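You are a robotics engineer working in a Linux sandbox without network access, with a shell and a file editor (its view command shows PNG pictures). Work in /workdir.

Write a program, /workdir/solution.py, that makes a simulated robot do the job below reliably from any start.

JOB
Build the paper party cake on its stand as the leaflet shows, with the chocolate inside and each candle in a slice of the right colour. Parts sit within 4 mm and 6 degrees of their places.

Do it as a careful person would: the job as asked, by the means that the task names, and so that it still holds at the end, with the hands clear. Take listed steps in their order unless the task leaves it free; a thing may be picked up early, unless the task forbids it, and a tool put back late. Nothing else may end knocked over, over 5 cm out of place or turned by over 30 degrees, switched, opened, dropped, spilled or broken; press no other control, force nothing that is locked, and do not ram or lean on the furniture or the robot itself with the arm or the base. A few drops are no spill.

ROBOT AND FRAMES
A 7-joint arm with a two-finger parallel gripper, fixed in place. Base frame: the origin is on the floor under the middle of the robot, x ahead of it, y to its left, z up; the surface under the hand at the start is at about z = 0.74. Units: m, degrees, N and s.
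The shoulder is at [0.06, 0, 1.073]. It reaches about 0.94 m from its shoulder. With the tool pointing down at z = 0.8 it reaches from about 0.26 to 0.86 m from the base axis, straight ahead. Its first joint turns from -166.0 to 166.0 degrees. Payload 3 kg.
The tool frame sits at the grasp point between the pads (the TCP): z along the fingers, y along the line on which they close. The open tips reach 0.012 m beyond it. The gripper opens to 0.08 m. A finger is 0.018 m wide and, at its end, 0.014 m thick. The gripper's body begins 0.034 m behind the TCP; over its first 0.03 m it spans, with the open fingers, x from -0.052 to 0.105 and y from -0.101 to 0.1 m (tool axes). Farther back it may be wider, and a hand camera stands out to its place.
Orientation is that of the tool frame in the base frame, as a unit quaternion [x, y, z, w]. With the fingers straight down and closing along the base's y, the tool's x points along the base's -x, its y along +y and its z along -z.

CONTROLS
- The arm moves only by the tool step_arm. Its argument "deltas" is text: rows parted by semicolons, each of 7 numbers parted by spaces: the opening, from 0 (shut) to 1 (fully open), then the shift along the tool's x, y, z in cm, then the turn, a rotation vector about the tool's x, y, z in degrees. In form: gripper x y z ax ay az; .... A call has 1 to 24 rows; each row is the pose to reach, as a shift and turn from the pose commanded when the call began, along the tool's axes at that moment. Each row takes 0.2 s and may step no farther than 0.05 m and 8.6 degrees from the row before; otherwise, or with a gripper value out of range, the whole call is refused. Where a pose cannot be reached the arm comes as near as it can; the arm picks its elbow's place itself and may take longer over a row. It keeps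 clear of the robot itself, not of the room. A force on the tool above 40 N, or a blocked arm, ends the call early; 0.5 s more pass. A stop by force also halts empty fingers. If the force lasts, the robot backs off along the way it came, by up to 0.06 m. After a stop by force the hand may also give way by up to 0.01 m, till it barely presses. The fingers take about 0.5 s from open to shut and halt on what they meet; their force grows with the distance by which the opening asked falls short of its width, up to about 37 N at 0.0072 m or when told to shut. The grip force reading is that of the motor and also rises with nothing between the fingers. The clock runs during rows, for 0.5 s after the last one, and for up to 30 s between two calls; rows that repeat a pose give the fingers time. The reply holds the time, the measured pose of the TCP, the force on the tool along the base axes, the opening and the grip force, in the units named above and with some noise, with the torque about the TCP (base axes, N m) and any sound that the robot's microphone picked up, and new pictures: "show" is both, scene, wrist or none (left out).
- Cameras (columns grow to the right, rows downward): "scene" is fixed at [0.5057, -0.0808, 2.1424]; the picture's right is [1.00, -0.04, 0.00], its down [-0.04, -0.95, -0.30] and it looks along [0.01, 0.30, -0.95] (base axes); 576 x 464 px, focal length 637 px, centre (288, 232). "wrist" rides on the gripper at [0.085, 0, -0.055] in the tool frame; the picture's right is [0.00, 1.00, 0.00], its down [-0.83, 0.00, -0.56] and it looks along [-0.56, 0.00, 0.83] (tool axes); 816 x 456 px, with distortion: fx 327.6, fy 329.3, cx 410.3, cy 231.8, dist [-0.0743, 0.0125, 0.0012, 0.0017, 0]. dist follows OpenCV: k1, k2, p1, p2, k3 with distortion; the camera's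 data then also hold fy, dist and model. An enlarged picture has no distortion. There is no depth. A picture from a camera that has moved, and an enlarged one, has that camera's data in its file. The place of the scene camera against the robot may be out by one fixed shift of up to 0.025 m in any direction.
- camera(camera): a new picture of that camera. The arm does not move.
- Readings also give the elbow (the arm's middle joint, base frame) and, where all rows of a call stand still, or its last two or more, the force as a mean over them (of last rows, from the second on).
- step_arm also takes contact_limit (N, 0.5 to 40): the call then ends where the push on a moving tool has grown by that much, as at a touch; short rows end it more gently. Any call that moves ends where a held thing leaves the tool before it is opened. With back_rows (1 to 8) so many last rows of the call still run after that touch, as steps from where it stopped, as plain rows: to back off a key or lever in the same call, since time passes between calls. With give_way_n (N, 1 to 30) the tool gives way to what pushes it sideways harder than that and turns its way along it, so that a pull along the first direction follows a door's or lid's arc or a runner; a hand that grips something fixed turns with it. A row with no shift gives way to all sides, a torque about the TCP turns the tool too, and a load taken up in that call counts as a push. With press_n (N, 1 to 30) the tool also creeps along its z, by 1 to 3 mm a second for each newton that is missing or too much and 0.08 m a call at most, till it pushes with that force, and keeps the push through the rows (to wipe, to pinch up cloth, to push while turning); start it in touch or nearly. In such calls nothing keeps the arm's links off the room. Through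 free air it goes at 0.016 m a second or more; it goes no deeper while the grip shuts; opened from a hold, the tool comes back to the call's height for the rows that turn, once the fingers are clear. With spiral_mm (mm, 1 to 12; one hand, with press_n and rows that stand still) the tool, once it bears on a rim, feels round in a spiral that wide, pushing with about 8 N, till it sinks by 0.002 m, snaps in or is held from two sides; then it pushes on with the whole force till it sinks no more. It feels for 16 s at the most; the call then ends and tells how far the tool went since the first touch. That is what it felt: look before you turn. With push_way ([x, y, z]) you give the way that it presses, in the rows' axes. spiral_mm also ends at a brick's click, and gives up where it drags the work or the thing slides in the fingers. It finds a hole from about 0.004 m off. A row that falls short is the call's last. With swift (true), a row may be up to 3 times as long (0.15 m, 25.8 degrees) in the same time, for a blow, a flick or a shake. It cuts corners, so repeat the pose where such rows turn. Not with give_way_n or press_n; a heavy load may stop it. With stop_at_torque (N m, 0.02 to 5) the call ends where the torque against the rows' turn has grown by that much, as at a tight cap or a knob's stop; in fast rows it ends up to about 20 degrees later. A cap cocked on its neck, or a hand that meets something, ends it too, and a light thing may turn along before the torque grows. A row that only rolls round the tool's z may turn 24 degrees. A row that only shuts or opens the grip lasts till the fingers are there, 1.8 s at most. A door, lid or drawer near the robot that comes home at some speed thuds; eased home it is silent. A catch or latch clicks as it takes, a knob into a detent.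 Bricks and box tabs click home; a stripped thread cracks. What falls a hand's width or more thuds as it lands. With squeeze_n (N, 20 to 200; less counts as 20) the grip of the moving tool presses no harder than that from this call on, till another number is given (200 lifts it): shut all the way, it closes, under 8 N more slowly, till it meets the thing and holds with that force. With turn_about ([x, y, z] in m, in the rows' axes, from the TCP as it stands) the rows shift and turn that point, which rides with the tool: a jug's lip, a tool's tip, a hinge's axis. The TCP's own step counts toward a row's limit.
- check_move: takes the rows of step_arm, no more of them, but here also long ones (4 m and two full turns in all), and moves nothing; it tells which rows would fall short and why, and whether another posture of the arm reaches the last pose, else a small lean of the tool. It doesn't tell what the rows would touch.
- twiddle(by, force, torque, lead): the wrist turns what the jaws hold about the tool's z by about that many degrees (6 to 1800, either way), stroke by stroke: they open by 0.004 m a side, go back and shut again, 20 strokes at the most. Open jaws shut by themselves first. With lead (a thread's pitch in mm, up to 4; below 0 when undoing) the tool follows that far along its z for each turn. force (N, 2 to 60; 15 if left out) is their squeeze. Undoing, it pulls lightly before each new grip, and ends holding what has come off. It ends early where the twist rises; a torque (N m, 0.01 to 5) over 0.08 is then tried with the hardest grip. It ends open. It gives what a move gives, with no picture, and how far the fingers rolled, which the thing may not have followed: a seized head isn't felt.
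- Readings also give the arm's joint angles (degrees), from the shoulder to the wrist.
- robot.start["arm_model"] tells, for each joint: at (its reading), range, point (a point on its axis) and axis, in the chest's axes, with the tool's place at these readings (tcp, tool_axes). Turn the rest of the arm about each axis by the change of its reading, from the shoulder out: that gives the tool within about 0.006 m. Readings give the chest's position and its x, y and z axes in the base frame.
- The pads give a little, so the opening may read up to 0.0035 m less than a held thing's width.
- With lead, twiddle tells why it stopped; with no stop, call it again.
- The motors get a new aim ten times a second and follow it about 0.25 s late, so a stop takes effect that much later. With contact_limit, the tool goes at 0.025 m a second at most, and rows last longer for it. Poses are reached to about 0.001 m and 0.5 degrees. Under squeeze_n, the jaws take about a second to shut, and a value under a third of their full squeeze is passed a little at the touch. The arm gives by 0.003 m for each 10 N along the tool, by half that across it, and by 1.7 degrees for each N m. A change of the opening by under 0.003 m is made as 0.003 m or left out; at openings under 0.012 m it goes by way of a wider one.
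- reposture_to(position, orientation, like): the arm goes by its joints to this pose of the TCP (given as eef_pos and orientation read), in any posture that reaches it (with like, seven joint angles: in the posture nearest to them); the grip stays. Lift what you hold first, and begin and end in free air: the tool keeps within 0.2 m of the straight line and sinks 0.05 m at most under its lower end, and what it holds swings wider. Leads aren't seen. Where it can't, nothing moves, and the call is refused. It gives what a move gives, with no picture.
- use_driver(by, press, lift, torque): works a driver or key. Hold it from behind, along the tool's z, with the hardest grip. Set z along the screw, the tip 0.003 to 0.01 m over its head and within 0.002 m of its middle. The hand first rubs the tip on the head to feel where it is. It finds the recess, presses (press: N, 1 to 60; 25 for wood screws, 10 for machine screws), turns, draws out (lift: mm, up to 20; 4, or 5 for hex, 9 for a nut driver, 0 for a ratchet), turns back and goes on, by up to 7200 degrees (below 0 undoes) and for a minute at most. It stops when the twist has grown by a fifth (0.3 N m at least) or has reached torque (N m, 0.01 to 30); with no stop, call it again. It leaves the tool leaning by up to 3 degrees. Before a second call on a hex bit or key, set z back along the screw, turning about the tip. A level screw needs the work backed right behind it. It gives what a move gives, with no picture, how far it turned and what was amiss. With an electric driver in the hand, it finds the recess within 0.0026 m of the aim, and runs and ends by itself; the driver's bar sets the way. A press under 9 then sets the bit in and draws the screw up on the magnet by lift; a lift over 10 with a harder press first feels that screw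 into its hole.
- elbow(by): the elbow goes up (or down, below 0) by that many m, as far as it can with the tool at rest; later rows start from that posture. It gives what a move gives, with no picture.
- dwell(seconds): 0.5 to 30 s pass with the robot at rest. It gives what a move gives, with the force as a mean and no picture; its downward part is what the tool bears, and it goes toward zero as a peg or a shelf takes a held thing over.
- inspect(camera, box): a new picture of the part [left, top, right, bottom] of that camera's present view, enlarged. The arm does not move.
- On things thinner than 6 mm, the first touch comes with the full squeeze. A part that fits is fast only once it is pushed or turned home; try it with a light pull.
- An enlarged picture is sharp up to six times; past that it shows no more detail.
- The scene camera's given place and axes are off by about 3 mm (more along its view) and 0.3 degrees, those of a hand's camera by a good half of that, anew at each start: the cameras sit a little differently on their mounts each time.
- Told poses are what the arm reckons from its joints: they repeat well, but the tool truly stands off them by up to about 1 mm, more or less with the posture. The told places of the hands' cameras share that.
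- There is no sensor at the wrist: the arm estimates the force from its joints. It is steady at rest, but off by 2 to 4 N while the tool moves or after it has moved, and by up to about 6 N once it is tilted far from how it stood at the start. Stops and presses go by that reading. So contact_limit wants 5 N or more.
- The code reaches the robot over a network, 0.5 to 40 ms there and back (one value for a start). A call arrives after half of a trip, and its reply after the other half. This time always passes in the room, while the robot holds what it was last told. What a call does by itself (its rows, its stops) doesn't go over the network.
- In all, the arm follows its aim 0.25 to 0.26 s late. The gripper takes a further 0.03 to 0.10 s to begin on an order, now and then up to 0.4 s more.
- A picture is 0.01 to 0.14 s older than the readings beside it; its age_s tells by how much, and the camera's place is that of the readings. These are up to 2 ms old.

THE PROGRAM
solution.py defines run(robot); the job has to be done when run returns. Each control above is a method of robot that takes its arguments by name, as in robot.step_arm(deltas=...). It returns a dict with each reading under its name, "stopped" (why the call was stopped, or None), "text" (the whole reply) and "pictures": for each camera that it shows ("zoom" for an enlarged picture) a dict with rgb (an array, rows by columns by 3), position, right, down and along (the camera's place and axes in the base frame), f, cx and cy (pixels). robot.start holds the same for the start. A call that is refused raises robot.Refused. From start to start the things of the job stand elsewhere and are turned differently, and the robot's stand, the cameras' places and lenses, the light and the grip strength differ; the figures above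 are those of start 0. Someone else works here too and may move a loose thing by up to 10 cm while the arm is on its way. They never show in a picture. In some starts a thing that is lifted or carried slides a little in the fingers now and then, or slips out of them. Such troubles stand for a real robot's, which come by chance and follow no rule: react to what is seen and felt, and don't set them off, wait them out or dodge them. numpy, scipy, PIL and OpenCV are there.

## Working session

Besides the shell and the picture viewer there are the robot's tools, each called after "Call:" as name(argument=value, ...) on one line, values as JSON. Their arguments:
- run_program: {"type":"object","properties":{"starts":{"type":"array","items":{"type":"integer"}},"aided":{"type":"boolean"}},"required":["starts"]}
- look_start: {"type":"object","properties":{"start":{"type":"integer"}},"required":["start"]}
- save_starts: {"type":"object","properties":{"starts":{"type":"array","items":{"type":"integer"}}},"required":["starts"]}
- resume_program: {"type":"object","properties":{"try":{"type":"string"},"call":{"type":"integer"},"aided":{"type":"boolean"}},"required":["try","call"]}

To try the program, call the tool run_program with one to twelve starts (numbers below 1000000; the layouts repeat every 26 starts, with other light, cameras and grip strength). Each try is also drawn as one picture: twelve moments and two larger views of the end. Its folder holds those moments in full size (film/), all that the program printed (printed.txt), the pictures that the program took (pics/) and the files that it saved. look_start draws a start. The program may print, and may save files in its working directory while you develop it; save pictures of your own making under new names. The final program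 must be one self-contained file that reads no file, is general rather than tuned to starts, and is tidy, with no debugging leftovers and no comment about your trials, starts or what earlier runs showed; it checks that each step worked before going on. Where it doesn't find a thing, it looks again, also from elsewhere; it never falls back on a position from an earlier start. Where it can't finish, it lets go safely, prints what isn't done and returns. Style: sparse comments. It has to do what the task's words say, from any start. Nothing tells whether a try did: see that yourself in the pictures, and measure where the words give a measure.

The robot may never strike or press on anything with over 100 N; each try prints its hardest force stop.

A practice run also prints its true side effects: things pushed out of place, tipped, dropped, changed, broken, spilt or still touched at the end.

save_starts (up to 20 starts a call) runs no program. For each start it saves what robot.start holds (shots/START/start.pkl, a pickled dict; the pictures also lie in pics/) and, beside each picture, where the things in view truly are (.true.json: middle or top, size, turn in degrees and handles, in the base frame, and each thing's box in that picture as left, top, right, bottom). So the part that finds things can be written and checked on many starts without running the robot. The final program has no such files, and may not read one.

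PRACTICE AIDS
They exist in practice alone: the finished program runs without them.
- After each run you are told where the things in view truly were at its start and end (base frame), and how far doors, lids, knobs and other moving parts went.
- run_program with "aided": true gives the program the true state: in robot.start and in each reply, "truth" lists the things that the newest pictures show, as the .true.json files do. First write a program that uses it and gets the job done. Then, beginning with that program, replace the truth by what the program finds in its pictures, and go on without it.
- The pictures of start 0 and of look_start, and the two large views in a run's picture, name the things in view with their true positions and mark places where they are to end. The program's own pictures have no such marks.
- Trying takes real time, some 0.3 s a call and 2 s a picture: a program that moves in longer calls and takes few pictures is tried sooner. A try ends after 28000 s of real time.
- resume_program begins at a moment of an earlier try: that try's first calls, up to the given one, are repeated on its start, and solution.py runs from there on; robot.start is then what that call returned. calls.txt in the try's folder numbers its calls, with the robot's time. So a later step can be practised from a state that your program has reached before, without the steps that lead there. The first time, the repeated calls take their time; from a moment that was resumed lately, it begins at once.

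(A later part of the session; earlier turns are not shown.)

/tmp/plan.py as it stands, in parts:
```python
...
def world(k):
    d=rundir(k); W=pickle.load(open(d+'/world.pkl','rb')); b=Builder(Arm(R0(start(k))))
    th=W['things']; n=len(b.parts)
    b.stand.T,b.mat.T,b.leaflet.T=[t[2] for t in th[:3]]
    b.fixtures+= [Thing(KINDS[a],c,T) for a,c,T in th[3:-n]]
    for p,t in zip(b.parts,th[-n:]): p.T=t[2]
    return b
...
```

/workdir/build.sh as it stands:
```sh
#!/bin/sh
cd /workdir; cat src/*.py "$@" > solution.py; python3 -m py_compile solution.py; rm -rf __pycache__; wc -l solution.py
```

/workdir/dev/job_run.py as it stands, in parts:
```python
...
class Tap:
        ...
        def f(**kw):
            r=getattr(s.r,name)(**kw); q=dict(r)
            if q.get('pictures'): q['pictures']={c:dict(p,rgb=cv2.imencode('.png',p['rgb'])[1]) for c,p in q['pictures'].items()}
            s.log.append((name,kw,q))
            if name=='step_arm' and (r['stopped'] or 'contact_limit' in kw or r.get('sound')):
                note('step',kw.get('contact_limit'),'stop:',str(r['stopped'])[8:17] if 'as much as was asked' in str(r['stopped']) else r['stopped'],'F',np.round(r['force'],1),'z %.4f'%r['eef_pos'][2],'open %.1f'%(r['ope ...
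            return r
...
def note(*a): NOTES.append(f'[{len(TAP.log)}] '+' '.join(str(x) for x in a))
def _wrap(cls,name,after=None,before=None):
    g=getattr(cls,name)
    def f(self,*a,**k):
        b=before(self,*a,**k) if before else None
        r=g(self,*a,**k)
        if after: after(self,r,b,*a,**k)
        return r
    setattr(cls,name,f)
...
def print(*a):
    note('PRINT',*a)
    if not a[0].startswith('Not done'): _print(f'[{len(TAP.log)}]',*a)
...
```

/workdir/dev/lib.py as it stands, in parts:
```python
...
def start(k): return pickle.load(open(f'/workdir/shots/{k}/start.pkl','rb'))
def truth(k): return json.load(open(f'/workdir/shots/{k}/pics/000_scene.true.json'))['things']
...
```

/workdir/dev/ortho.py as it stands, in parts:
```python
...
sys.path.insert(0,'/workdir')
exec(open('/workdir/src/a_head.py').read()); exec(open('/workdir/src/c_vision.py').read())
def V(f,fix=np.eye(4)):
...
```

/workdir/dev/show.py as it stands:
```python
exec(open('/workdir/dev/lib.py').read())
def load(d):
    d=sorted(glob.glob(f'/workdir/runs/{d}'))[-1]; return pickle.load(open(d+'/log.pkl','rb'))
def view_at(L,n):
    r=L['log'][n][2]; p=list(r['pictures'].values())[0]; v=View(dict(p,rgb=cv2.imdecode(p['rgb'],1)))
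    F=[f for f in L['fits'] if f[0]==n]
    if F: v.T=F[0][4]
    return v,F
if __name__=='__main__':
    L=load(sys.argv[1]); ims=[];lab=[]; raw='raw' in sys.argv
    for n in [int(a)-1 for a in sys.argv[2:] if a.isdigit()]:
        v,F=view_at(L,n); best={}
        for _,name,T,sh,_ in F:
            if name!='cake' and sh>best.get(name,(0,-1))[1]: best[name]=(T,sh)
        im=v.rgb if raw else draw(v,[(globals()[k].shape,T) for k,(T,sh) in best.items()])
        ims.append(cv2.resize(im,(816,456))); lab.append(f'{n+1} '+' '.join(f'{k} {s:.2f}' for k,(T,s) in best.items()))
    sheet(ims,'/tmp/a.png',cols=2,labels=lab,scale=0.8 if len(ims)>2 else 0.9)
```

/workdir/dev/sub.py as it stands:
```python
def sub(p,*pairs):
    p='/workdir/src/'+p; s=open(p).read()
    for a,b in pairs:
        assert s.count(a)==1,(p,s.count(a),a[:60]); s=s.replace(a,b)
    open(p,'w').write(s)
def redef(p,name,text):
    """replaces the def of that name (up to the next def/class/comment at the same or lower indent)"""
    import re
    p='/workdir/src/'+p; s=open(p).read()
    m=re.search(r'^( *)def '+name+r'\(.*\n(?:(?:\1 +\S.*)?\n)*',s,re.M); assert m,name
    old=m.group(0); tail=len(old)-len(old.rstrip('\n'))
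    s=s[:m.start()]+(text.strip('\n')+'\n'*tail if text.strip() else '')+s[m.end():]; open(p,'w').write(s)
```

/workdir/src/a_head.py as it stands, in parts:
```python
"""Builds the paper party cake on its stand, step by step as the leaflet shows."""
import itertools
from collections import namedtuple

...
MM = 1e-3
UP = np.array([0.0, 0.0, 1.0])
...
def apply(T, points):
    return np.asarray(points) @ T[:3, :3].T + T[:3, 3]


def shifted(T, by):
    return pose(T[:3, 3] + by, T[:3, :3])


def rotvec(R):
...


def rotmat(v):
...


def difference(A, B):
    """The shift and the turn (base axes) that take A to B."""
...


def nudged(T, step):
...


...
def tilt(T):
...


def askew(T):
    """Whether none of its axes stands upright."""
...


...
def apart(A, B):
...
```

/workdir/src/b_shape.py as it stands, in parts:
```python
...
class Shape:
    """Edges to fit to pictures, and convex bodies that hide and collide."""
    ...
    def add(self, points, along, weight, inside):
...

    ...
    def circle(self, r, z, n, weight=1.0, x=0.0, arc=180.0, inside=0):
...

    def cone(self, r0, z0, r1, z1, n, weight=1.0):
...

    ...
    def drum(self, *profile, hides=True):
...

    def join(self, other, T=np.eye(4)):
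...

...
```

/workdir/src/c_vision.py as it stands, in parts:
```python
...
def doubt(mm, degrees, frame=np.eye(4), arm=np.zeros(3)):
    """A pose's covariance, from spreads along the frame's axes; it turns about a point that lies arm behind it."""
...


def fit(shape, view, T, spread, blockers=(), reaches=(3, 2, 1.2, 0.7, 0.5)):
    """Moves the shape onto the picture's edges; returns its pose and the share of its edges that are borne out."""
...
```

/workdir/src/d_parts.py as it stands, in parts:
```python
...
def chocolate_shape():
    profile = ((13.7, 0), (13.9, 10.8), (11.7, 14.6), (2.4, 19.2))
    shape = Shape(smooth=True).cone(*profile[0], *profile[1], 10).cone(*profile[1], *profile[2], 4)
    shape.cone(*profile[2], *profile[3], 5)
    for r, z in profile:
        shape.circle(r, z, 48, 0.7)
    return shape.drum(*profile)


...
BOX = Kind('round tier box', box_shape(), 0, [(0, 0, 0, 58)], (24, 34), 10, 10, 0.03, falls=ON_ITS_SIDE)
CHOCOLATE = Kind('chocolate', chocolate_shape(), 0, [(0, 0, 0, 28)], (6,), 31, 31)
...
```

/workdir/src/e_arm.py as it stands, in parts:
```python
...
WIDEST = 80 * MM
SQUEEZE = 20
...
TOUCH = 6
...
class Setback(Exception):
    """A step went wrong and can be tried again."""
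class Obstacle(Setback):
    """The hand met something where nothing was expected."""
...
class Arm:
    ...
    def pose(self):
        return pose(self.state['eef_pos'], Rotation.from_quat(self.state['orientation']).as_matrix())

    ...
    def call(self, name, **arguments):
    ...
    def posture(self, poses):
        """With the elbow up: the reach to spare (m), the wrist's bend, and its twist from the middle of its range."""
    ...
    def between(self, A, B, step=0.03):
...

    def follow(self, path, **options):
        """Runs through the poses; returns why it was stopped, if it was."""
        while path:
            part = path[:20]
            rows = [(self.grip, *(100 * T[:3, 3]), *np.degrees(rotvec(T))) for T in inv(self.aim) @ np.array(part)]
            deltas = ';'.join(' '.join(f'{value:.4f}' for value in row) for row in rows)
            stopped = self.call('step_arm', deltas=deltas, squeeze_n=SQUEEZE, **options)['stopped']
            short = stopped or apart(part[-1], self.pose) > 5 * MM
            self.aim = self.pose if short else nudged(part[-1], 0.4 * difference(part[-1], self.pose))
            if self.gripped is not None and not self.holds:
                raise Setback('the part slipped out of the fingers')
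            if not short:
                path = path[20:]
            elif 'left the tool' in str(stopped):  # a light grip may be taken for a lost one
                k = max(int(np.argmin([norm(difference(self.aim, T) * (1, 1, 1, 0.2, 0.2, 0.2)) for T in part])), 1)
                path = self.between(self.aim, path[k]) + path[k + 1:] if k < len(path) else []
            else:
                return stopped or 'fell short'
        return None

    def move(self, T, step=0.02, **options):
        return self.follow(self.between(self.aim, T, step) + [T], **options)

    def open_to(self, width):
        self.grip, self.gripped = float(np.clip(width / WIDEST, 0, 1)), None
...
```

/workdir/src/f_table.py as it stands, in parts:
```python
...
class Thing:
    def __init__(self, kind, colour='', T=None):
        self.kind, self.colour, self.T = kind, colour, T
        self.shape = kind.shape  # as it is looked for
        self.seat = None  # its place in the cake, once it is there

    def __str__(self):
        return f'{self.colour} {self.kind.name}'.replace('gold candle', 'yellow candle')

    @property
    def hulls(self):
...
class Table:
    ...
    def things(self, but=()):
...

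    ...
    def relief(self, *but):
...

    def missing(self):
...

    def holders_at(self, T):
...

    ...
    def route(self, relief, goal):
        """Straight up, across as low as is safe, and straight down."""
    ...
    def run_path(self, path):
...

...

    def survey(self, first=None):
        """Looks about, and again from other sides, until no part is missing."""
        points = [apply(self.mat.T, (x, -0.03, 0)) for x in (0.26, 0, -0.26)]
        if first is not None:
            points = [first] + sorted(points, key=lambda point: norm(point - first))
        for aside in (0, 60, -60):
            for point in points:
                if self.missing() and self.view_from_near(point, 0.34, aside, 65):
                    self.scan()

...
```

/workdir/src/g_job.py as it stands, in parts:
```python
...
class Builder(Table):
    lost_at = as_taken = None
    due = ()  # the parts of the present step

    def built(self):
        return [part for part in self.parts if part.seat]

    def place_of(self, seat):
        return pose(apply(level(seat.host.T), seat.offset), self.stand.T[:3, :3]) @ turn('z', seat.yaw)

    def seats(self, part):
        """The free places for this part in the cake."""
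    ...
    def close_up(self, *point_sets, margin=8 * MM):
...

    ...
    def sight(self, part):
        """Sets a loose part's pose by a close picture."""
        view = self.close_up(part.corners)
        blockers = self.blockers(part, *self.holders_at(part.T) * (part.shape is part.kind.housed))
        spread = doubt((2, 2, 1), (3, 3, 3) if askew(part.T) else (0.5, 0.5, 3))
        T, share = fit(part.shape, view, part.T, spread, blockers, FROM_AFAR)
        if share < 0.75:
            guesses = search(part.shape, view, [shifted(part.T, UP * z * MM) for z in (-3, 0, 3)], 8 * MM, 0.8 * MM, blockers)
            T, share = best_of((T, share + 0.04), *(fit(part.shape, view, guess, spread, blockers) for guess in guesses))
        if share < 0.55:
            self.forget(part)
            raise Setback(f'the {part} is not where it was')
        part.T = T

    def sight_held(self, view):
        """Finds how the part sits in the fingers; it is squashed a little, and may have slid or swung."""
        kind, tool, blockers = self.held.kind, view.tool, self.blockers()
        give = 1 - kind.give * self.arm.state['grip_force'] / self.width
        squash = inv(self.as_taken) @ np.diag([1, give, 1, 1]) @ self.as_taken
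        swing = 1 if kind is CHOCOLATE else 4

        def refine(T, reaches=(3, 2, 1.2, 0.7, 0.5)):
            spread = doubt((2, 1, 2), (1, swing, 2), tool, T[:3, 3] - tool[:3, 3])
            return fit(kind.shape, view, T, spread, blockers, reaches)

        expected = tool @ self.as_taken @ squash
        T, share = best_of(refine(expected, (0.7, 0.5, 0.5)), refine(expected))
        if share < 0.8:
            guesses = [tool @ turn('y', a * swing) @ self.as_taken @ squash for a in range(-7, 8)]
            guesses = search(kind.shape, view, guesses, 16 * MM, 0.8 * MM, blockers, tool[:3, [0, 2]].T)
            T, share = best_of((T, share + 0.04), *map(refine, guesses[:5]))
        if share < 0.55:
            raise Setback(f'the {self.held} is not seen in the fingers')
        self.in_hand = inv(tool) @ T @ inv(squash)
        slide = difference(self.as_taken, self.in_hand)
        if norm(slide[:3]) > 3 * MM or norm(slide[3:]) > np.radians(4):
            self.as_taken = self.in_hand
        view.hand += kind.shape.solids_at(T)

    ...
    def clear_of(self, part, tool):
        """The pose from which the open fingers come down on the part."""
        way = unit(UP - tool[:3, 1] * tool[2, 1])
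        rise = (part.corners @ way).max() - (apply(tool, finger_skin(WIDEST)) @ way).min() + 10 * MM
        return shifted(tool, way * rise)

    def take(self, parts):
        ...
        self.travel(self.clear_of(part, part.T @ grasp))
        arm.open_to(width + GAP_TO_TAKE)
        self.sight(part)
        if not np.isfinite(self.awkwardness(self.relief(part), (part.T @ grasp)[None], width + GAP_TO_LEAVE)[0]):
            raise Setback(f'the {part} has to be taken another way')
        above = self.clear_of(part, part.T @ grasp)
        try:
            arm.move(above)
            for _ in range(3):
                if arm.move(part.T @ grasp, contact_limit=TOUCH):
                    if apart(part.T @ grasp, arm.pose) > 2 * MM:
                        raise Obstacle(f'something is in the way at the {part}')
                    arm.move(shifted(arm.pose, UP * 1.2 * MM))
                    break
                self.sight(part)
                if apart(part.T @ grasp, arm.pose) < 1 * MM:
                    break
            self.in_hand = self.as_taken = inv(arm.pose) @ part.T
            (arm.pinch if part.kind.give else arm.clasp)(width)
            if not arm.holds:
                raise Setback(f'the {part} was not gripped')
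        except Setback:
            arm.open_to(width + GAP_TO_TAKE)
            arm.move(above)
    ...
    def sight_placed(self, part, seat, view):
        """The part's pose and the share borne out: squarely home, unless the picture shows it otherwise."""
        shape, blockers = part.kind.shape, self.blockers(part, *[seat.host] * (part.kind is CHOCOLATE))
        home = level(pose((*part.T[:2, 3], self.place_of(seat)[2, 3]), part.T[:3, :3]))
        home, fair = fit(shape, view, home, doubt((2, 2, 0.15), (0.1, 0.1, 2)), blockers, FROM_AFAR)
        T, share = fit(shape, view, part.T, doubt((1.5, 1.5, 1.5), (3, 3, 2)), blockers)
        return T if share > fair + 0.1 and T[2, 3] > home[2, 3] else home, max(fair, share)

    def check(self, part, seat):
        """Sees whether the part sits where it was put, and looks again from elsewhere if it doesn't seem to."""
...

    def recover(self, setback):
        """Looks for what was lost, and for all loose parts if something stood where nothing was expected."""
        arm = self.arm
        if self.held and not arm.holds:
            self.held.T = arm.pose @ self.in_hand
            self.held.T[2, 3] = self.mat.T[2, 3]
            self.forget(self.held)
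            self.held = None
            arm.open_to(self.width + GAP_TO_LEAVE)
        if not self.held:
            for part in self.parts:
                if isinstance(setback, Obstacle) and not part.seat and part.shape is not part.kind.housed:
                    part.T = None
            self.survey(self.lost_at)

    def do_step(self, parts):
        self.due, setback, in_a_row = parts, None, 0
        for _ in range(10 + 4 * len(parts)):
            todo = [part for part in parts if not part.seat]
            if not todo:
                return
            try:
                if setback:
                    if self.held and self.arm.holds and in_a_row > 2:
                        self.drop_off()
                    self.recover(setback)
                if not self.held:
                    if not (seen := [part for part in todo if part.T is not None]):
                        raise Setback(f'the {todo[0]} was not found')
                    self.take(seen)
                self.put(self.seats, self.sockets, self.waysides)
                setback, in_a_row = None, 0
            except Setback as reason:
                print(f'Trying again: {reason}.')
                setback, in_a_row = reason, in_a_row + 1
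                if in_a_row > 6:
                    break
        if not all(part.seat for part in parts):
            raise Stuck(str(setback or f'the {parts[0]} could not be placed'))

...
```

```bash
cd /workdir && export OMP_NUM_THREADS=1 && cat > dev/n.sh <<'EOF'
#!/bin/sh
# notes of a run between two call numbers
echo "== $1"; awk -v a=$2 -v b=$3 '{n=substr($1,2)+0} n>=a&&n<=b' /workdir/runs/$1/notes.txt | cut -c1-${4:-160}
EOF
chmod +x dev/n.sh; cat > dev/calls.py <<'EOF'
exec(open('/workdir/dev/show.py').read().split("if __name__")[0])
class R0:
    def __init__(s,st): s.start=st
L=load(sys.argv[1]); arm=Arm(R0(L['start']))
for n in range(int(sys.argv[2]),int(sys.argv[3])+1):
    name,kw,r=L['log'][n-1]
    if 'eef_pos' not in r: print(n,name); continue
    T=pose(r['eef_pos'],Rotation.from_quat(r['orientation']).as_matrix()); sp,be,tw=arm.posture(T[None])
    print(n,name,kw.get('deltas','').count(';')+1,'t%.1f'%r['clock'],np.round(r['eef_pos'],3),'tilt %.0f'%(180-tilt(T)),'sp %.0f be %.0f tw %.0f'%(sp[0]/MM,be[0],tw[0]),'q',np.round(r['joint angles']).astype(int),'op %.1f/%.1f'%(r['opening']/MM,r['grip_force']),'F',np.round(r['force'],1),(r['stopped'] or '')[:int(os.environ.get('W',60))],r.get('sound') or '')
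    if os.environ.get('TEXT'): print('    ',r['text'][:int(os.environ['TEXT'])].replace('\n',' | '))
EOF
dev/n.sh 030_start30 170 182;  dev/n.sh 030_start30 250 262; python3 dev/calls.py 030_start30 255 260; TEXT=400 python3 dev/calls.py 030_start30 259 259; python3 dev/calls.py 030_start30 172 178
```

```text
== 030_start30
[171]  cake [0. 0. 0.] [ 0.  0. -0.]  [0.0]
[171] CHOOSE brown slice cost 1.8 pitch 10 w 51 tip 20.0 r 0.59
[174]  sight [ 0. -0. -0.] [ 0.1 -0.   0. ] [0.93]
[176] step 6 stop: in row 2: F [ 1.6 -1.6  2.8] z 0.7901 open 61.1 
[178] PRINT Trying again: something is in the way at the brown slice.
== 030_start30
[250]  held [ 0.  -0.  -0.1] [0. 0. 0.] [0.88, 0.88] open 26.1/17.6
[250]  cake [-0.1 -0.2 -0. ] [0. 0. 0.] [-0.1 -0.2  0. ] [ 0. -0.  0.] [0.88, 0.86]
[251] step 8 stop: None F [0.3 1.1 2. ] z 0.8778 open 26.1 
[252]  held [-0.  0.  0.] [ 0. -0.  0.] [0.88, 0.89] open 26.1/17.3
[252]  cake [-0.   0.  -0.1] [0. 0. 0.] [-0.   0.  -0.1] [ 0. -0.  0.] [0.88, 0.84]
[253] step 8 stop: None F [ 1.7 -2.4  2.6] z 0.8773 open 26.1 
[254]  held [-0.  0.  0.] [-0. -0. -0.] [0.89, 0.89] open 26.1/17.8
[254]  cake [ 0.4 -0.1 -0.1] [ 0.  0. -0.] [ 0.4 -0.1 -0.1] [ 0.  0. -0.] [0.88, 0.84]
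[255] step 6 stop: None F [ 0.4 -0.7  3. ] z 0.8700 open 26.1 
[256]  held [-7.2  0.   3.7] [0.  7.2 0.1] [0.71, '..', 0.8] open 26.1/17.8
[256]  cake [-0.2 -0.1  0.2] [ 0.  0. -0.]  [0.76]
[256]  left -3.8
[259] PRINT Trying again: the move was stopped (fell short).
255 step_arm 3 t307.9 [0.517 0.474 0.87 ] tilt 1 sp 147 be 45 tw -3 q [ 48  33  -2 102   2  45 -49] op 26.1/17.8 F [ 0.4 -0.7  3. ]  
256 inspect
257 step_arm 2 t309.2 [0.517 0.474 0.87 ] tilt 1 sp 147 be 45 tw -3 q [ 48  33  -2 102   2  45 -49] op 34.3/0.0 F [ 0.4 -0.7  3.2]  
258 step_arm 2 t310.1 [0.518 0.475 0.868] tilt 0 sp 147 be 45 tw -2 q [ 48  34  -2 102   2  45 -49] op 34.3/0.7 F [-2.2 -1.5 13.5]  
259 step_arm 15 t313.7 [0.526 0.492 0.908] tilt 19 sp 54 be 82 tw 45 q [53 46 -9 72  6 82 -3] op 34.3/0.1 F [ 1.  -1.2  0.1]  
260 step_arm 16 t317.4 [0.217 0.451 0.99 ] tilt 9 sp 274 be 60 tw 45 q [ 69  -1   2 131   0  60   0] op 34.3/0.0 F [ 0.9 -0.6 -0.2]  
259 step_arm 15 t313.7 [0.526 0.492 0.908] tilt 19 sp 54 be 82 tw 45 q [53 46 -9 72  6 82 -3] op 34.3/0.1 F [ 1.  -1.2  0.1]  
     clock: 313.7 | eef_pos: [0.5259, 0.4915, 0.9085] | orientation: [-0.391, 0.905, -0.069, -0.154] | force: [1.0, -1.2, 0.1] | mean force: [0.85, -1.14, 0.22] | wrist_torque: [-0.03, -0.04, -0.16] | opening: 0.0343 | grip_force: 0.1 | joint angles: [52.8, 46.0, -9.1, 71.5, 5.9, 82.4, -3.2] | elbow: [0.242, 0.2178, 1.234] | joints allow a turn about the tool's z of: [130.0, -220.0] | chest position: [0.0001, -0.0, 1.073] | c
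172 step_arm 15 t214.6 [0.213 0.556 0.809] tilt 10 sp 191 be 45 tw 58 q [ 74  32   0 113   4  45  13] op 69.6/0.1 F [-0.5 -0.3  3. ]  
173 step_arm 2 t215.5 [0.213 0.556 0.809] tilt 10 sp 191 be 45 tw 58 q [ 74  32   0 113   4  45  13] op 61.1/0.1 F [-0.5 -0.3  3. ]  
174 inspect
175 step_arm 2 t216.5 [0.213 0.556 0.81 ] tilt 10 sp 192 be 45 tw 58 q [ 74  32   0 113   4  45  13] op 61.1/0.0 F [ 0.7 -0.2 -1. ]  
176 step_arm 3 t218.1 [0.213 0.555 0.79 ] tilt 10 sp 193 be 42 tw 58 q [ 74  34   0 113   4  42  13] op 61.1/0.0 F [ 1.6 -1.6  2.8] stopped in row 2: the force on the tool changed by as much a 
177 step_arm 2 t219.1 [0.213 0.556 0.79 ] tilt 10 sp 193 be 42 tw 58 q [ 74  34   0 113   4  42  13] op 61.1/0.1 F [ 1.6 -1.6  2.7]  
178 step_arm 2 t220.0 [0.213 0.556 0.81 ] tilt 10 sp 193 be 45 tw 58 q [ 74  32   0 113   4  44  13] op 61.1/0.0 F [ 1.6 -0.6  1. ]  
```

```bash
cd /workdir && dev/n.sh 030_start37 226 252; dev/n.sh 030_start37 305 322; dev/n.sh 030_start27 200 216;  dev/n.sh 030_start43 322 340
```

```text
== 030_start37
[226]  cake [-0.3  1.2 -0.2] [ 0.   0.  -0.1]  [0.51]
[226] CHOOSE gold chocolate cost 7.2 pitch 20 w 28 tip 6.0 r 0.90
[230]  sight [-0.4 -0.8  2.2] [-0. -0.  0.] [0.9]
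[232] step 6 stop: None F [-1.6 -0.6 -0.5] z 0.7716 open 38.2 
[233]  sight [0.2 0.1 0.2] [-0.  -0.1  0. ] [0.89]
[238]  held [-0.6  0.3  0.5] [-0.3  0.2 -0.4] [0.92, 0.92] open 26.4/19.1
[238]  cake [ 0.3 -1.   0.3] [0.  0.  0.2] [-0.1  0.4  0.3] [-0.2  0.   0.2] [0.75, 0.97]
[239] step 8 stop: None F [-0.4  0.6 -1.1] z 0.8818 open 26.4 
[240]  held [-0.  0.  0.] [-0.1 -0.1 -0.1] [0.92, 0.92] open 26.4/18.9
[240]  cake [ 0.1 -0.2 -0.1] [ 0.  0. -0.] [ 0.1 -0.2 -0. ] [ 0.  0. -0.] [0.87, 0.95]
[241] step 6 stop: None F [-0.5  0.2 -0.5] z 0.8739 open 26.4 
[242]  held [ 2.5 -0.4 -1.4] [ 0.3 -0.   0.5] [0.92, 0.81] open 26.4/18.8
[242]  cake [-0.   0.1  0.1] [0. 0. 0.]  [0.87]
[242]  left 2.1
[243] PRINT Trying again: the gold chocolate did not go home.
[245]  held [-2.5  0.4  1.4] [-0.3  0.1 -0.4] [0.93, 0.92] open 26.4/19.1
[245]  cake [-0.2  0.  -0. ] [ 0.  0. -0.] [-0.2  0.  -0.1] [-0. -0. -0.] [0.89, 0.97]
[246] step 8 stop: None F [ 0.7  0.7 -0.3] z 0.8810 open 26.4 
[247]  held [-0.1  0.   0.1] [-0.  -0.1 -0. ] [0.91, 0.89] open 26.4/19.1
[247]  cake [ 0.1 -0.  -0.1] [0. 0. 0.] [ 0.1 -0.  -0.1] [0. 0. 0.] [0.87, 0.95]
[248] step 6 stop: None F [-0.2  0.2 -0.4] z 0.8757 open 26.4 
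[249]  held [ 0.9 -0.  -0.8] [ 0.2 -0.   0.3] [0.71, 0.83] open 26.4/18.9
[249]  cake [-0.   0.   0.3] [ 0.  0. -0.]  [0.87]
[249]  left 1.1
== 030_start37
[306] step 6 stop: None F [-1.4  0.3 -0.9] z 0.8653 open 17.6 
[307]  sight [ 0.3 -0.4 -0. ] [-0.  -0.1 -0.6] [0.87]
[308] step 6 stop: None F [-0.1 -0.8 -0.4] z 0.8656 open 17.6 
[309]  sight [ 0.3 -0.7  0.6] [-0.1 -0.1 -0.5] [0.8]
[313]  held [-0.2  0.4  0.2] [ 0.1  0.5 -0.7] [0.82, 0.83] open 7.2/34.4
[313]  cake [-0.2 -0.1  0.1] [0. 0. 0.] [-0.3 -0.   0.2] [-0.1  0.   0. ] [0.85, 0.9]
[314] step 8 stop: None F [-0.9  0.1 -1.1] z 0.9511 open 7.2 
[315]  held [ 0.2 -0.  -0. ] [0.  0.2 0. ] [0.82, 0.79] open 7.2/34.5
[315]  cake [ 0.1 -0.2 -0.3] [0. 0. 0.] [ 0.1 -0.2 -0.2] [-0.  0.  0.] [0.85, 0.9]
[316] step 6 stop: in row 3: F [0.1 0.3 1. ] z 0.9463 open 7.2 
[317]  held [1.8 0.2 0.3] [-0.2  1.4 -0.2] [0.83, 0.85] open 7.2/34.7
[317]  cake [ 0.   0.3 -0. ] [ 0.  0. -0.]  [0.82]
[317]  left 15.3
[318] PRINT Trying again: the gold star did not go home.
[320]  held [-3.8 -0.1 -1.2] [ 0.1 -3.5  0.2] [0.78, 0.92] open 7.2/34.0
[320]  cake [-0.1  0.1  0.4] [0. 0. 0.] [-0.   0.1  0.4] [-0.  0.  0.] [0.85, 0.89]
[321] step 8 stop: None F [ 0.  -0.4 -1.9] z 0.9523 open 7.2 
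[322]  held [ 0.9 -0.   0.8] [ 0.1  1.3 -0. ] [0.84, 0.81] open 7.2/34.0
[322]  cake [ 0.2 -0.1 -0.1] [ 0.  0. -0.] [ 0.2 -0.1  0.1] [-0.  0. -0.] [0.84, 0.89]
== 030_start27
[202]  cake [-0.2  0.1  0.4] [ 0.  0. -0.]  [0.69]
[202]  SITS  stand True [ 0.2 -0.2 -0.3] tilt 0.0 yaw 0.0 [0.9, 0.91]
[202]  SITS  stand True [ 0.2 -0.2 -0.3] tilt 0.0 yaw 0.0 []
[202] CHOOSE gold chocolate cost 8.2 pitch 0 w 28 tip 6.0 r 0.81
[205]  sight [-0.5 -1.8  2.5] [-0.  -0.1 -0. ] [0.92]
[205] PRINT Trying again: the gold chocolate has to be taken another way.
[205] CHOOSE gold chocolate cost 8.7 pitch 10 w 28 tip 6.0 r 0.81
[209]  sight [-0.9  0.7  0.1] [ 0. -0. -0.] [0.76]
[209] PRINT Trying again: the gold chocolate has to be taken another way.
[209] CHOOSE gold chocolate cost 8.7 pitch 10 w 28 tip 6.0 r 0.81
[212]  sight [-0.4  0.   0.4] [ 0.1 -0.1 -0. ] [0.88]
[214] step 6 stop: None F [-0.9  3.6  1.9] z 0.7706 open 37.8 
[215]  sight [ 0.4 -0.2 -0.4] [ 0.1 -0.1 -0. ] [0.93]
== 030_start43
[322]  cake [0.1 0.2 0.4] [0. 0. 0.]  [0.78]
[322]  SITS pink top tier True [ 0.1 -0.1 -0. ] tilt 0.0 yaw 0.5 [0.86, 0.91]
[322]  SITS pink top tier True [ 0.1 -0.1 -0. ] tilt 0.0 yaw 0.5 []
[322] CHOOSE blue candle cost 5.5 pitch 10 w 7 tip 32.0 r 0.75
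[325]  sight [ 1.2 -0.5 -0.3] [ 0.2 -0.  -0.1] [0.91]
[327] step 6 stop: None F [-0.7 -0.7  0. ] z 0.7946 open 17.0 
[328]  sight [ 0.1  0.  -0.4] [ 0.2 -0.1  0. ] [0.84]
[333]  held [-7.1 -0.8 13.5] [0.  4.7 0.5] [0.12, '..', 0.75] open 6.5/14.8
[333]  cake [-0.1  0.2 -0.7] [ 0.   0.  -0.1] [ 0.2  0.1 -0.5] [0.  0.1 0.3] [0.66, 0.85]
[333] PRINT Trying again: the blue candle has turned in the fingers.
[336]  held [ 6.2  0.  -7.5] [-0.1 -6.8 -0.1] [0.61, '..', 0.84] open 6.5/14.5
[336]  cake [0. 0. 0.] [0. 0. 0.]  [0.0, 0.82]
[337] step 8 stop: None F [ 0.3  0.9 -0.8] z 0.8207 open 6.5 
[338]  held [-0.5  0.1  0.6] [-0.   0.5 -0. ] [0.87, 0.87] open 6.5/14.7
[338]  cake [0. 0. 0.] [0. 0. 0.]  [0.0, 0.9]
[339] step 8 stop: None F [ 0.1 -0.6 -1.4] z 0.8217 open 6.5 
[340]  held [ 0.2 -0.  -0.1] [ 0. -0.  0.] [0.87, 0.87] open 6.5/14.6
[340]  cake [0. 0. 0.] [0. 0. 0.]  [0.0, 0.89]
```

```bash
cd /workdir && export OMP_NUM_THREADS=1 && python3 dev/show.py 030_start30 254 256 && cp /tmp/a.png /tmp/b.png && python3 dev/show.py 030_start37 240 242 315 317 && cat > /tmp/ch.py <<'EOF'
exec(open('/workdir/dev/show.py').read().split("if __name__")[0])
for d in sorted(glob.glob('/workdir/runs/030*')):
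    L=pickle.load(open(d+'/log.pkl','rb')); W=pickle.load(open(d+'/world.pkl','rb')); mat=W['things'][1][2]
    T=[t[2] for t in W['things'] if t[0]=='chocolate'][0]; ns=[]
    for n,name,F,sh,VT in L['fits']:
        if name=='CHOCOLATE' and L['log'][n][2] and norm(VT[:3,3]-F[:3,3])<0.16 and F[2,3]<0.76: ns.append('%.1f(%.2f)'%((F[2,3]-mat[2,3])/MM,sh))
    print(d[-7:],'mat %.1f'%(mat[2,3]/MM),'survey %.1f'%((T[2,3]-mat[2,3])/MM),*ns[:8])
print([t for t in truth(0) if 'choc' in t['name']])
EOF
python3 /tmp/ch.py
```

```text
start26 mat 749.4 survey -4.9 -3.3(0.58) -3.2(0.59) -6.7(0.47) -2.0(0.61) -2.1(0.65) -1.6(0.64) -2.1(0.62) -5.5(0.68)
start27 mat 749.0 survey -0.7 1.7(0.92) 1.9(0.76) 2.3(0.88) 1.8(0.93)
start28 mat 748.7 survey -2.8 1.3(0.81) 2.2(0.88)
start30 mat 748.3 survey -0.6 1.8(0.92) 1.9(0.89)
start37 mat 749.5 survey -0.2 2.1(0.90) 2.3(0.89)
start41 mat 748.5 survey -0.0 2.6(0.94) 2.1(0.91) 2.0(0.81)
start42 mat 748.6 survey -0.3 2.1(0.90) 2.5(0.89)
start43 mat 749.3 survey -0.3 1.9(0.91) 1.8(0.86)
[{'name': 'foil-wrapped chocolate', 'centre': [0.862, 0.181, 0.754], 'size': [0.028, 0.028, 0.019], 'yaw': 7.0, 'tilt': 27, 'foot_top_z': [0.736, 0.771], 'box': [442, 303, 456, 316]}]
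```

View /tmp/b.png

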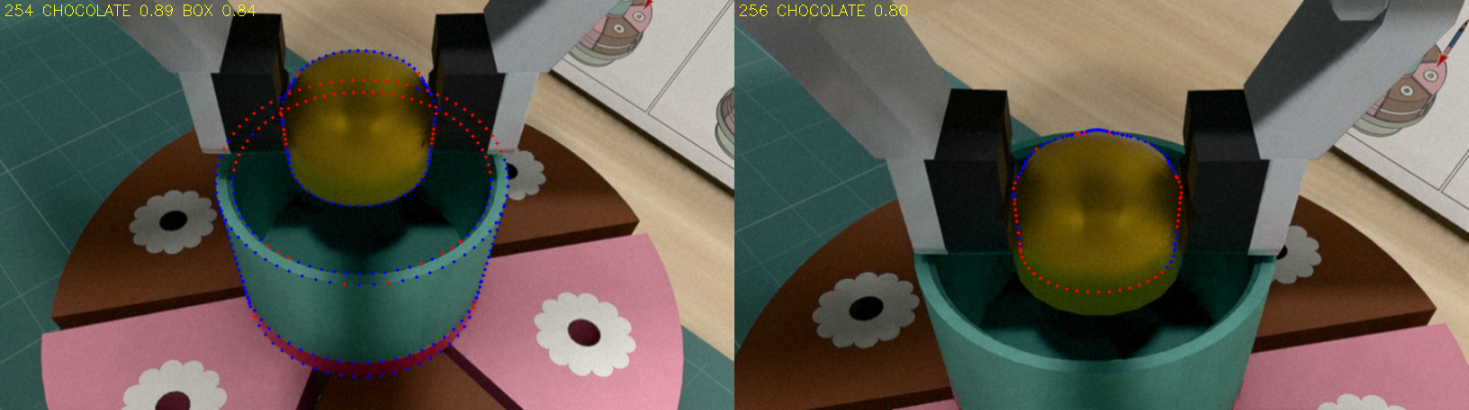

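View /tmp/a.png

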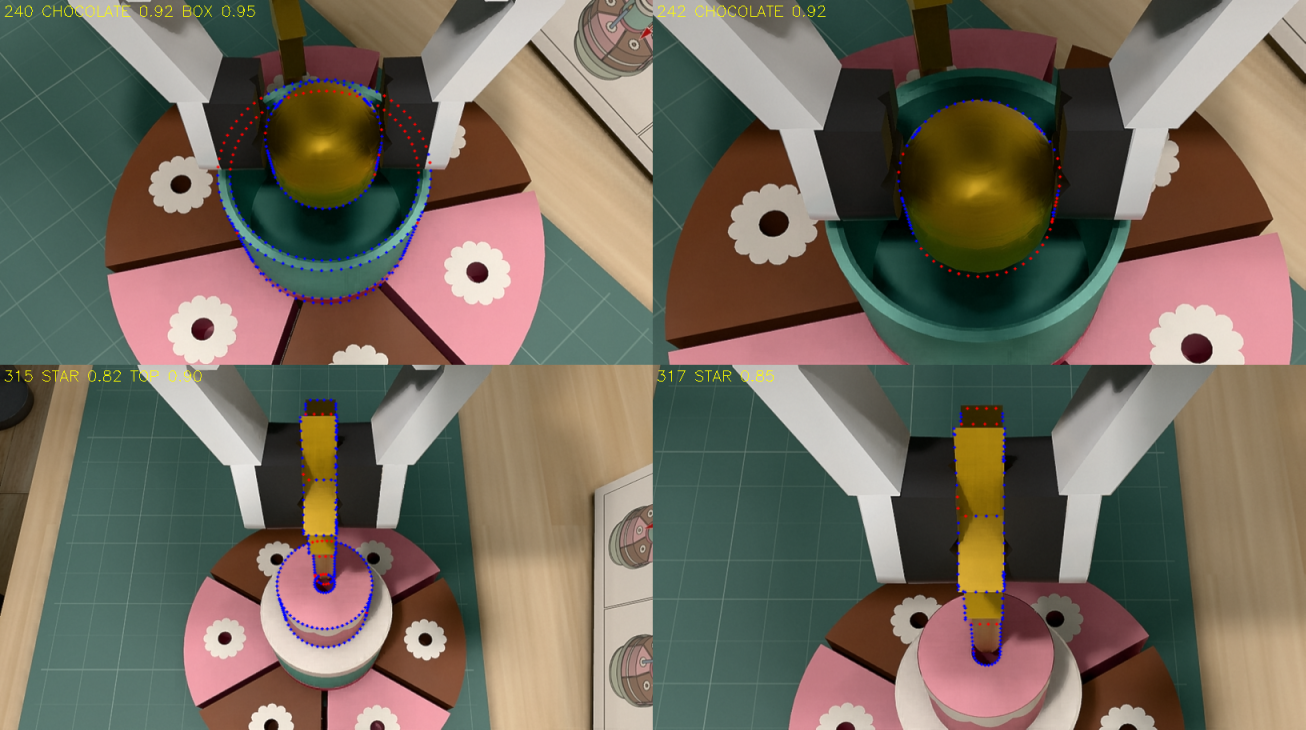

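```bash
cd /workdir && export OMP_NUM_THREADS=1 && cat > /tmp/fs.py <<'EOF'
exec(open('/workdir/dev/show.py').read().split("if __name__")[0])
L=load('030_start30')
def P(r): return pose(r['eef_pos'],Rotation.from_quat(r['orientation']).as_matrix())
last=None
for n in range(253,261):
    name,kw,r=L['log'][n-1]
    if name!='step_arm': continue
    row=np.array(kw['deltas'].split(';')[-1].split(),float); D=pose(row[1:4]/100,rotmat(np.radians(row[4:])))
    if last is not None: print(n,row.round(2),(difference(last@D,P(r))[:3]/MM).round(1),np.degrees(difference(last@D,P(r))[3:]).round(1), r['text'][r['text'].find('chest axes')+60:][:300].replace('\n','|'))
    last=P(r)
# chocolate scale
for sc,dz in ((1,0),(1.01,0),(1.02,0)):
  profile=[(r*sc,z*sc) for r,z in ((13.7, 0), (13.9, 10.8), (11.7, 14.6), (2.4, 19.2))]
  shape = Shape(smooth=True).cone(*profile[0], *profile[1], 10).cone(*profile[1], *profile[2], 4); shape.cone(*profile[2], *profile[3], 5)
  for r, z in profile: shape.circle(r, z, 48, 0.7)
  shape.drum(*profile); out=[]
  for d in ('030_start27','030_start28','030_start30','030_start37','030_start41','030_start43'):
    L=load(d); mat=pickle.load(open('/workdir/runs/'+d+'/world.pkl','rb'))['things'][1][2]
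    n,name,F,sh,VT=[f for f in L['fits'] if f[1]=='CHOCOLATE' and norm(f[4][:3,3]-f[2][:3,3])<0.16 and f[2][2,3]<0.76 and f[3]>0.8][0]
    v,_=view_at(L,n); T,s=fit(shape,v,F,doubt((3,3,3),(.5,.5,3))); out.append('%.1f(%.2f)'%((T[2,3]-mat[2,3])/MM,s))
  print(sc,*out)
EOF
python3 /tmp/fs.py
```

```text
255 [ 0.    0.01 -0.05  0.76  0.08  0.02  0.  ] [ 0.3 -0.1  0.3] [0.  0.1 0. ] 0]]
257 [ 0.42  0.    0.    0.   -0.    0.   -0.  ] [0. 0. 0.] [-0.  0. -0.] 0]]
258 [ 0.42 -0.01  0.    0.71  0.    0.    0.  ] [0.9 1.3 5.5] [ 0.3 -0.2 -0.1] 2, -0.0002, 1.0]]
259 [ 0.42 -1.64 -1.07 -4.62 -7.96 17.94 46.68] [-1.6 -0.7 -6. ] [-0.3 -0.1  0.3] 0]]
260 [  0.42  25.51  19.69   0.42   5.74 -10.02 -23.44] [0.8 0.9 1.8] [-0.1  0.1 -0.2] 0]]
1 2.0(0.93) 2.8(0.89) 2.3(0.90) 2.6(0.91) 2.9(0.91) 2.0(0.92)
1.01 1.1(0.93) 1.6(0.89) 1.4(0.90) 1.5(0.92) 1.7(0.91) 1.2(0.92)
1.02 0.2(0.93) 0.5(0.89) 0.5(0.90) 0.3(0.91) 0.5(0.90) 0.5(0.92)
```

```bash
cd /workdir && export OMP_NUM_THREADS=1 && cat > /tmp/e7.py <<'EOF'
exec(open('/workdir/dev/sub.py').read())
sub('d_parts.py',("profile = ((13.7, 0), (13.9, 10.8), (11.7, 14.6), (2.4, 19.2))","profile = ((14, 0), (14.2, 11), (11.95, 14.9), (2.45, 19.6))"))
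redef('e_arm.py','follow','''
    def follow(self, path, **options):
        """Runs through the poses; returns why it was stopped, if it was."""
        mended = False
        while path:
            part = path[:20]
            rows = [(self.grip, *(100 * T[:3, 3]), *np.degrees(rotvec(T))) for T in inv(self.aim) @ np.array(part)]
            deltas = ';'.join(' '.join(f'{value:.4f}' for value in row) for row in rows)
            stopped = self.call('step_arm', deltas=deltas, squeeze_n=SQUEEZE, **options)['stopped']
            short = stopped or apart(part[-1], self.pose) > 5 * MM
            self.aim = self.pose if short else nudged(part[-1], 0.4 * difference(part[-1], self.pose))
            if self.gripped is not None and not self.holds:
                raise Setback('the part slipped out of the fingers')
            if not short:
                path = path[20:]
            elif 'left the tool' in str(stopped):  # a light grip may be taken for a lost one
                k = max(int(np.argmin([norm(difference(self.aim, T) * (1, 1, 1, 0.2, 0.2, 0.2)) for T in part])), 1)
                path = self.between(self.aim, path[k]) + path[k + 1:] if k < len(path) else []
            elif stopped or mended or norm(self.state['force']) > TOUCH or apart(part[-1], self.pose) > 15 * MM:
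                return stopped or 'fell short'
            else:
                mended, path = True, self.between(self.aim, part[-1]) + path[20:]
        return None
''')
sub('f_table.py',('''        self.seat = None  # its place in the cake, once it is there
''','''        self.seat = None  # its place in the cake, once it is there
        self.lost_at = None

    def forget(self):
        self.lost_at, self.T, self.seat = self.T[:3, 3], None, None
'''),
('''    def survey(self, first=None):
        """Looks about, and again from other sides, until no part is missing."""
        points = [apply(self.mat.T, (x, -0.03, 0)) for x in (0.26, 0, -0.26)]
        if first is not None:
            points = [first] + sorted(points, key=lambda point: norm(point - first))
''','''    def survey(self):
        """Looks about, and again from other sides, until no part is missing."""
        points = [apply(self.mat.T, (x, -0.03, 0)) for x in (0.26, 0, -0.26)]
        for first in [part.lost_at for part in self.missing() if part.lost_at is not None][:1]:
            points = [first] + sorted(points, key=lambda point: norm(point - first))
'''))
redef('g_job.py','forget','''
    def screens(self, part):
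        """The solids that may hide the part, which the holder or box that it is in doesn't."""
        own = [thing for thing in self.parts if thing.kind is BOX and part.kind is CHOCOLATE]
        return self.blockers(part, *own, *self.holders_at(part.T) * (part.shape is part.kind.housed))
''')
sub('g_job.py',
('''        view = self.close_up(part.corners)
        blockers = self.blockers(part, *self.holders_at(part.T) * (part.shape is part.kind.housed))
        spread = doubt((2, 2, 1), (3, 3, 3) if askew(part.T) else (0.5, 0.5, 3))
''','''        view, blockers = self.close_up(part.corners), self.screens(part)
        leans = askew(part.T) or part.kind.housed and part.shape is not part.kind.housed
        spread = doubt((2, 2, 1), (3, 3, 3) if leans else (0.5, 0.5, 3))
'''),
("view.tool, self.blockers()\n","view.tool, self.screens(self.held)\n"),
("part.kind.shape, self.blockers(part, *[seat.host] * (part.kind is CHOCOLATE))","part.kind.shape, self.screens(part)"),
("    lost_at = as_taken = None\n","    as_taken = None\n"),
("        return shifted(tool, way * rise)\n","        return shifted(tool, way * max(rise, 8 * MM))\n"),
('''            for _ in range(3):
                if arm.move(part.T @ grasp, contact_limit=TOUCH):
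                    if apart(part.T @ grasp, arm.pose) > 2 * MM:
                        raise Obstacle(f'something is in the way at the {part}')
                    arm.move(shifted(arm.pose, UP * 1.2 * MM))
                    break
                self.sight(part)
''','''            for limit in (TOUCH, TOUCH + 2, TOUCH + 2):
                touched = arm.move(part.T @ grasp, contact_limit=limit)
                if touched and apart(part.T @ grasp, arm.pose) < 2 * MM:
                    arm.move(shifted(arm.pose, UP * 1.2 * MM))
                    break
                if touched and limit > TOUCH:
                    raise Obstacle(f'something is in the way at the {part}')
                self.sight(part)
'''),
('''            self.forget(self.held)
''','''            self.held.forget()
'''),
('''            for part in self.parts:
                if isinstance(setback, Obstacle) and not part.seat and part.shape is not part.kind.housed:
                    part.T = None
            self.survey(self.lost_at)
''','''            for part in self.things(self.fixtures + self.built()):
                if isinstance(setback, Obstacle) and not part.kind.housed:
                    part.forget()
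            for part in self.missing():
                self.look_in_seat(part)
            self.survey()
'''),
('''    def recover(self, setback):''','''    def look_in_seat(self, part):
        """A part that was lost over its place may have come to rest in it."""
        for seat in self.seats(part):
            T = self.place_of(seat)
            if part.lost_at is not None and norm((T[:3, 3] - part.lost_at)[:2]) < 25 * MM:
                part.T = T
                with contextlib.suppress(Setback):
                    self.check(part, seat)
                return

    def recover(self, setback):'''),
('''                    self.recover(setback)
                if not self.held:
''','''                    self.recover(setback)
                    setback = None
                    continue
                if not self.held:
'''),
("range(10 + 4 * len(parts))","range(16 + 6 * len(parts))"),
("                setback, in_a_row = None, 0\n            except","                in_a_row = 0\n            except"),
)
s=open('/workdir/src/g_job.py').read().replace('self.forget(part)','part.forget()'); open('/workdir/src/g_job.py','w').write(s)
sub('a_head.py',("import itertools\n","import contextlib\nimport itertools\n"))
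EOF
python3 /tmp/e7.py; sed -n '/def look_in_seat/,$p' src/g_job.py
```

```text
    def look_in_seat(self, part):
        """A part that was lost over its place may have come to rest in it."""
        for seat in self.seats(part):
            T = self.place_of(seat)
            if part.lost_at is not None and norm((T[:3, 3] - part.lost_at)[:2]) < 25 * MM:
                part.T = T
                with contextlib.suppress(Setback):
                    self.check(part, seat)
                return

    def recover(self, setback):
        """Looks for what was lost, and for all loose parts if something stood where nothing was expected."""
        arm = self.arm
        if self.held and not arm.holds:
            self.held.T = arm.pose @ self.in_hand
            self.held.T[2, 3] = self.mat.T[2, 3]
            self.held.forget()
            self.held = None
            arm.open_to(self.width + GAP_TO_LEAVE)
        if not self.held:
            for part in self.things(self.fixtures + self.built()):
                if isinstance(setback, Obstacle) and not part.kind.housed:
                    part.forget()
            for part in self.missing():
                self.look_in_seat(part)
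            self.survey()

    def do_step(self, parts):
        self.due, setback, in_a_row = parts, None, 0
        for _ in range(16 + 6 * len(parts)):
            todo = [part for part in parts if not part.seat]
            if not todo:
                return
            try:
                if setback:
                    if self.held and self.arm.holds and in_a_row > 2:
                        self.drop_off()
                    self.recover(setback)
                    setback = None
                    continue
                if not self.held:
                    if not (seen := [part for part in todo if part.T is not None]):
                        raise Setback(f'the {todo[0]} was not found')
                    self.take(seen)
                self.put(self.seats, self.sockets, self.waysides)
                in_a_row = 0
            except Setback as reason:
                print(f'Trying again: {reason}.')
                setback, in_a_row = reason, in_a_row + 1
                if in_a_row > 6:
                    break
        if not all(part.seat for part in parts):
            raise Stuck(str(setback or f'the {parts[0]} could not be placed'))

    def review(self):
        """Looks the cake over from several sides, the star edge on; what has been disturbed counts as not placed."""
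        doubtful, seen = [part for part in self.built() if part.kind is not CHOCOLATE], {}
        lengthways = wrap(heading(self.stand.T[:2, 0]) - heading(self.stand.T[:3, 3] - self.arm.shoulder))
        for aside in lengthways + np.array([0, 180, 135, 45, 90]):
            if doubtful and self.view_from_near(self.stand.T[:3, 3] + UP * 0.06, 0.22, aside, 55):
                view = self.close_up(*[part.corners for part in self.built()])
                self.sight_cake(view)
                for part in doubtful[:]:
                    guesses = [part.T @ turn('z', a) for a in ((0, -9, 9) if part.kind is STAR else (0,))]
                    T, share = best_of(*(fit(part.kind.shape, view, T, doubt((1.5, 1.5, 0.5), (2, 2, 4)), self.blockers(part))
                                         for T in guesses))
                    if share > 0.5:
                        seen[part] = T = level(T) if part.kind.housed else T
                        if self.sits(T, part.seat, 4 * MM):
                            doubtful.remove(part)
        for part in doubtful:
            print(f'The {part} has been disturbed.')
            if part in seen:
                part.T, part.seat = seen[part], None
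            else:
                part.forget()

    def build(self):
        self.get_bearings()
        for _ in range(2):
            for kind, colour, _ in STEPS:
                self.do_step([part for part in self.parts if (part.kind, part.colour) == (kind, colour)])
            self.review()
            if len(self.built()) == len(self.parts):
                return

    def give_up(self):
        self.arm.calls = 0
        try:
            if self.held:
                self.drop_off()
        except (Setback, self.arm.robot.Refused):
            self.arm.move(shifted(self.arm.pose, -UP * 0.2), contact_limit=TOUCH)
            self.let_go(self.held)


def run(robot):
    builder = Builder(Arm(robot))
    try:
        builder.build()
    except (Stuck, Setback, robot.Refused) as reason:
        print(f'Stopped: {reason}.')
        builder.give_up()
    for part in builder.parts:
        if not part.seat:
            print(f'Not done: the {part} is not in its place.')
```

```bash
cd /workdir && export OMP_NUM_THREADS=1 && cat > dev/drops.py <<'EOF'
DEV_CALLS=1300
_dropped=set(); _rng=None
def _travel(s,goal):
    global _rng
    if _rng is None: _rng=np.random.default_rng(int(np.asarray(TAP.start['pictures']['wrist']['rgb']).sum())%100000+SEED)
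    path=s.route(s.relief(),goal)
    if path is None: raise Setback('no clear way')
    if s.held and s.held.kind.name in DROP and s.held.kind.name not in _dropped:
        _dropped.add(s.held.kind.name); k=int(_rng.uniform(0.05,0.7)*len(path))+1
        s.run_path(path[:k]); a=s.arm; g=a.grip
        a.call('step_arm',deltas=';'.join(['%.4f 0 0 0 0 0 0'%min(1,a.opening/WIDEST+0.1)]*3)); a.call('step_arm',deltas=';'.join(['%.4f 0 0 0 0 0 0'%g]*3))
        print('DROP',s.held,(apply(inv(s.mat.T),(a.pose@s.in_hand)[:3,3])/MM).round()); path=path[k:] or [goal]
    s.run_path(path)
Builder.travel=_travel
def _found(s,r,b):
    for p in b:
        if p.T is not None: note('FOUND',p,(apply(inv(s.mat.T),p.T[:3,3])/MM).round(),'tilt %.0f'%tilt(p.T))
_wrap(Builder,'survey',_found,lambda s:[p for p in s.missing() if p.lost_at is not None])
SEED=0; DROP=('slice','round tier box','chocolate','lid','top tier','star','candle')
EOF
cat dev/job_run.py dev/drops.py > /tmp/both.py; ./build.sh /tmp/both.py
```

```text
1627 solution.py
```

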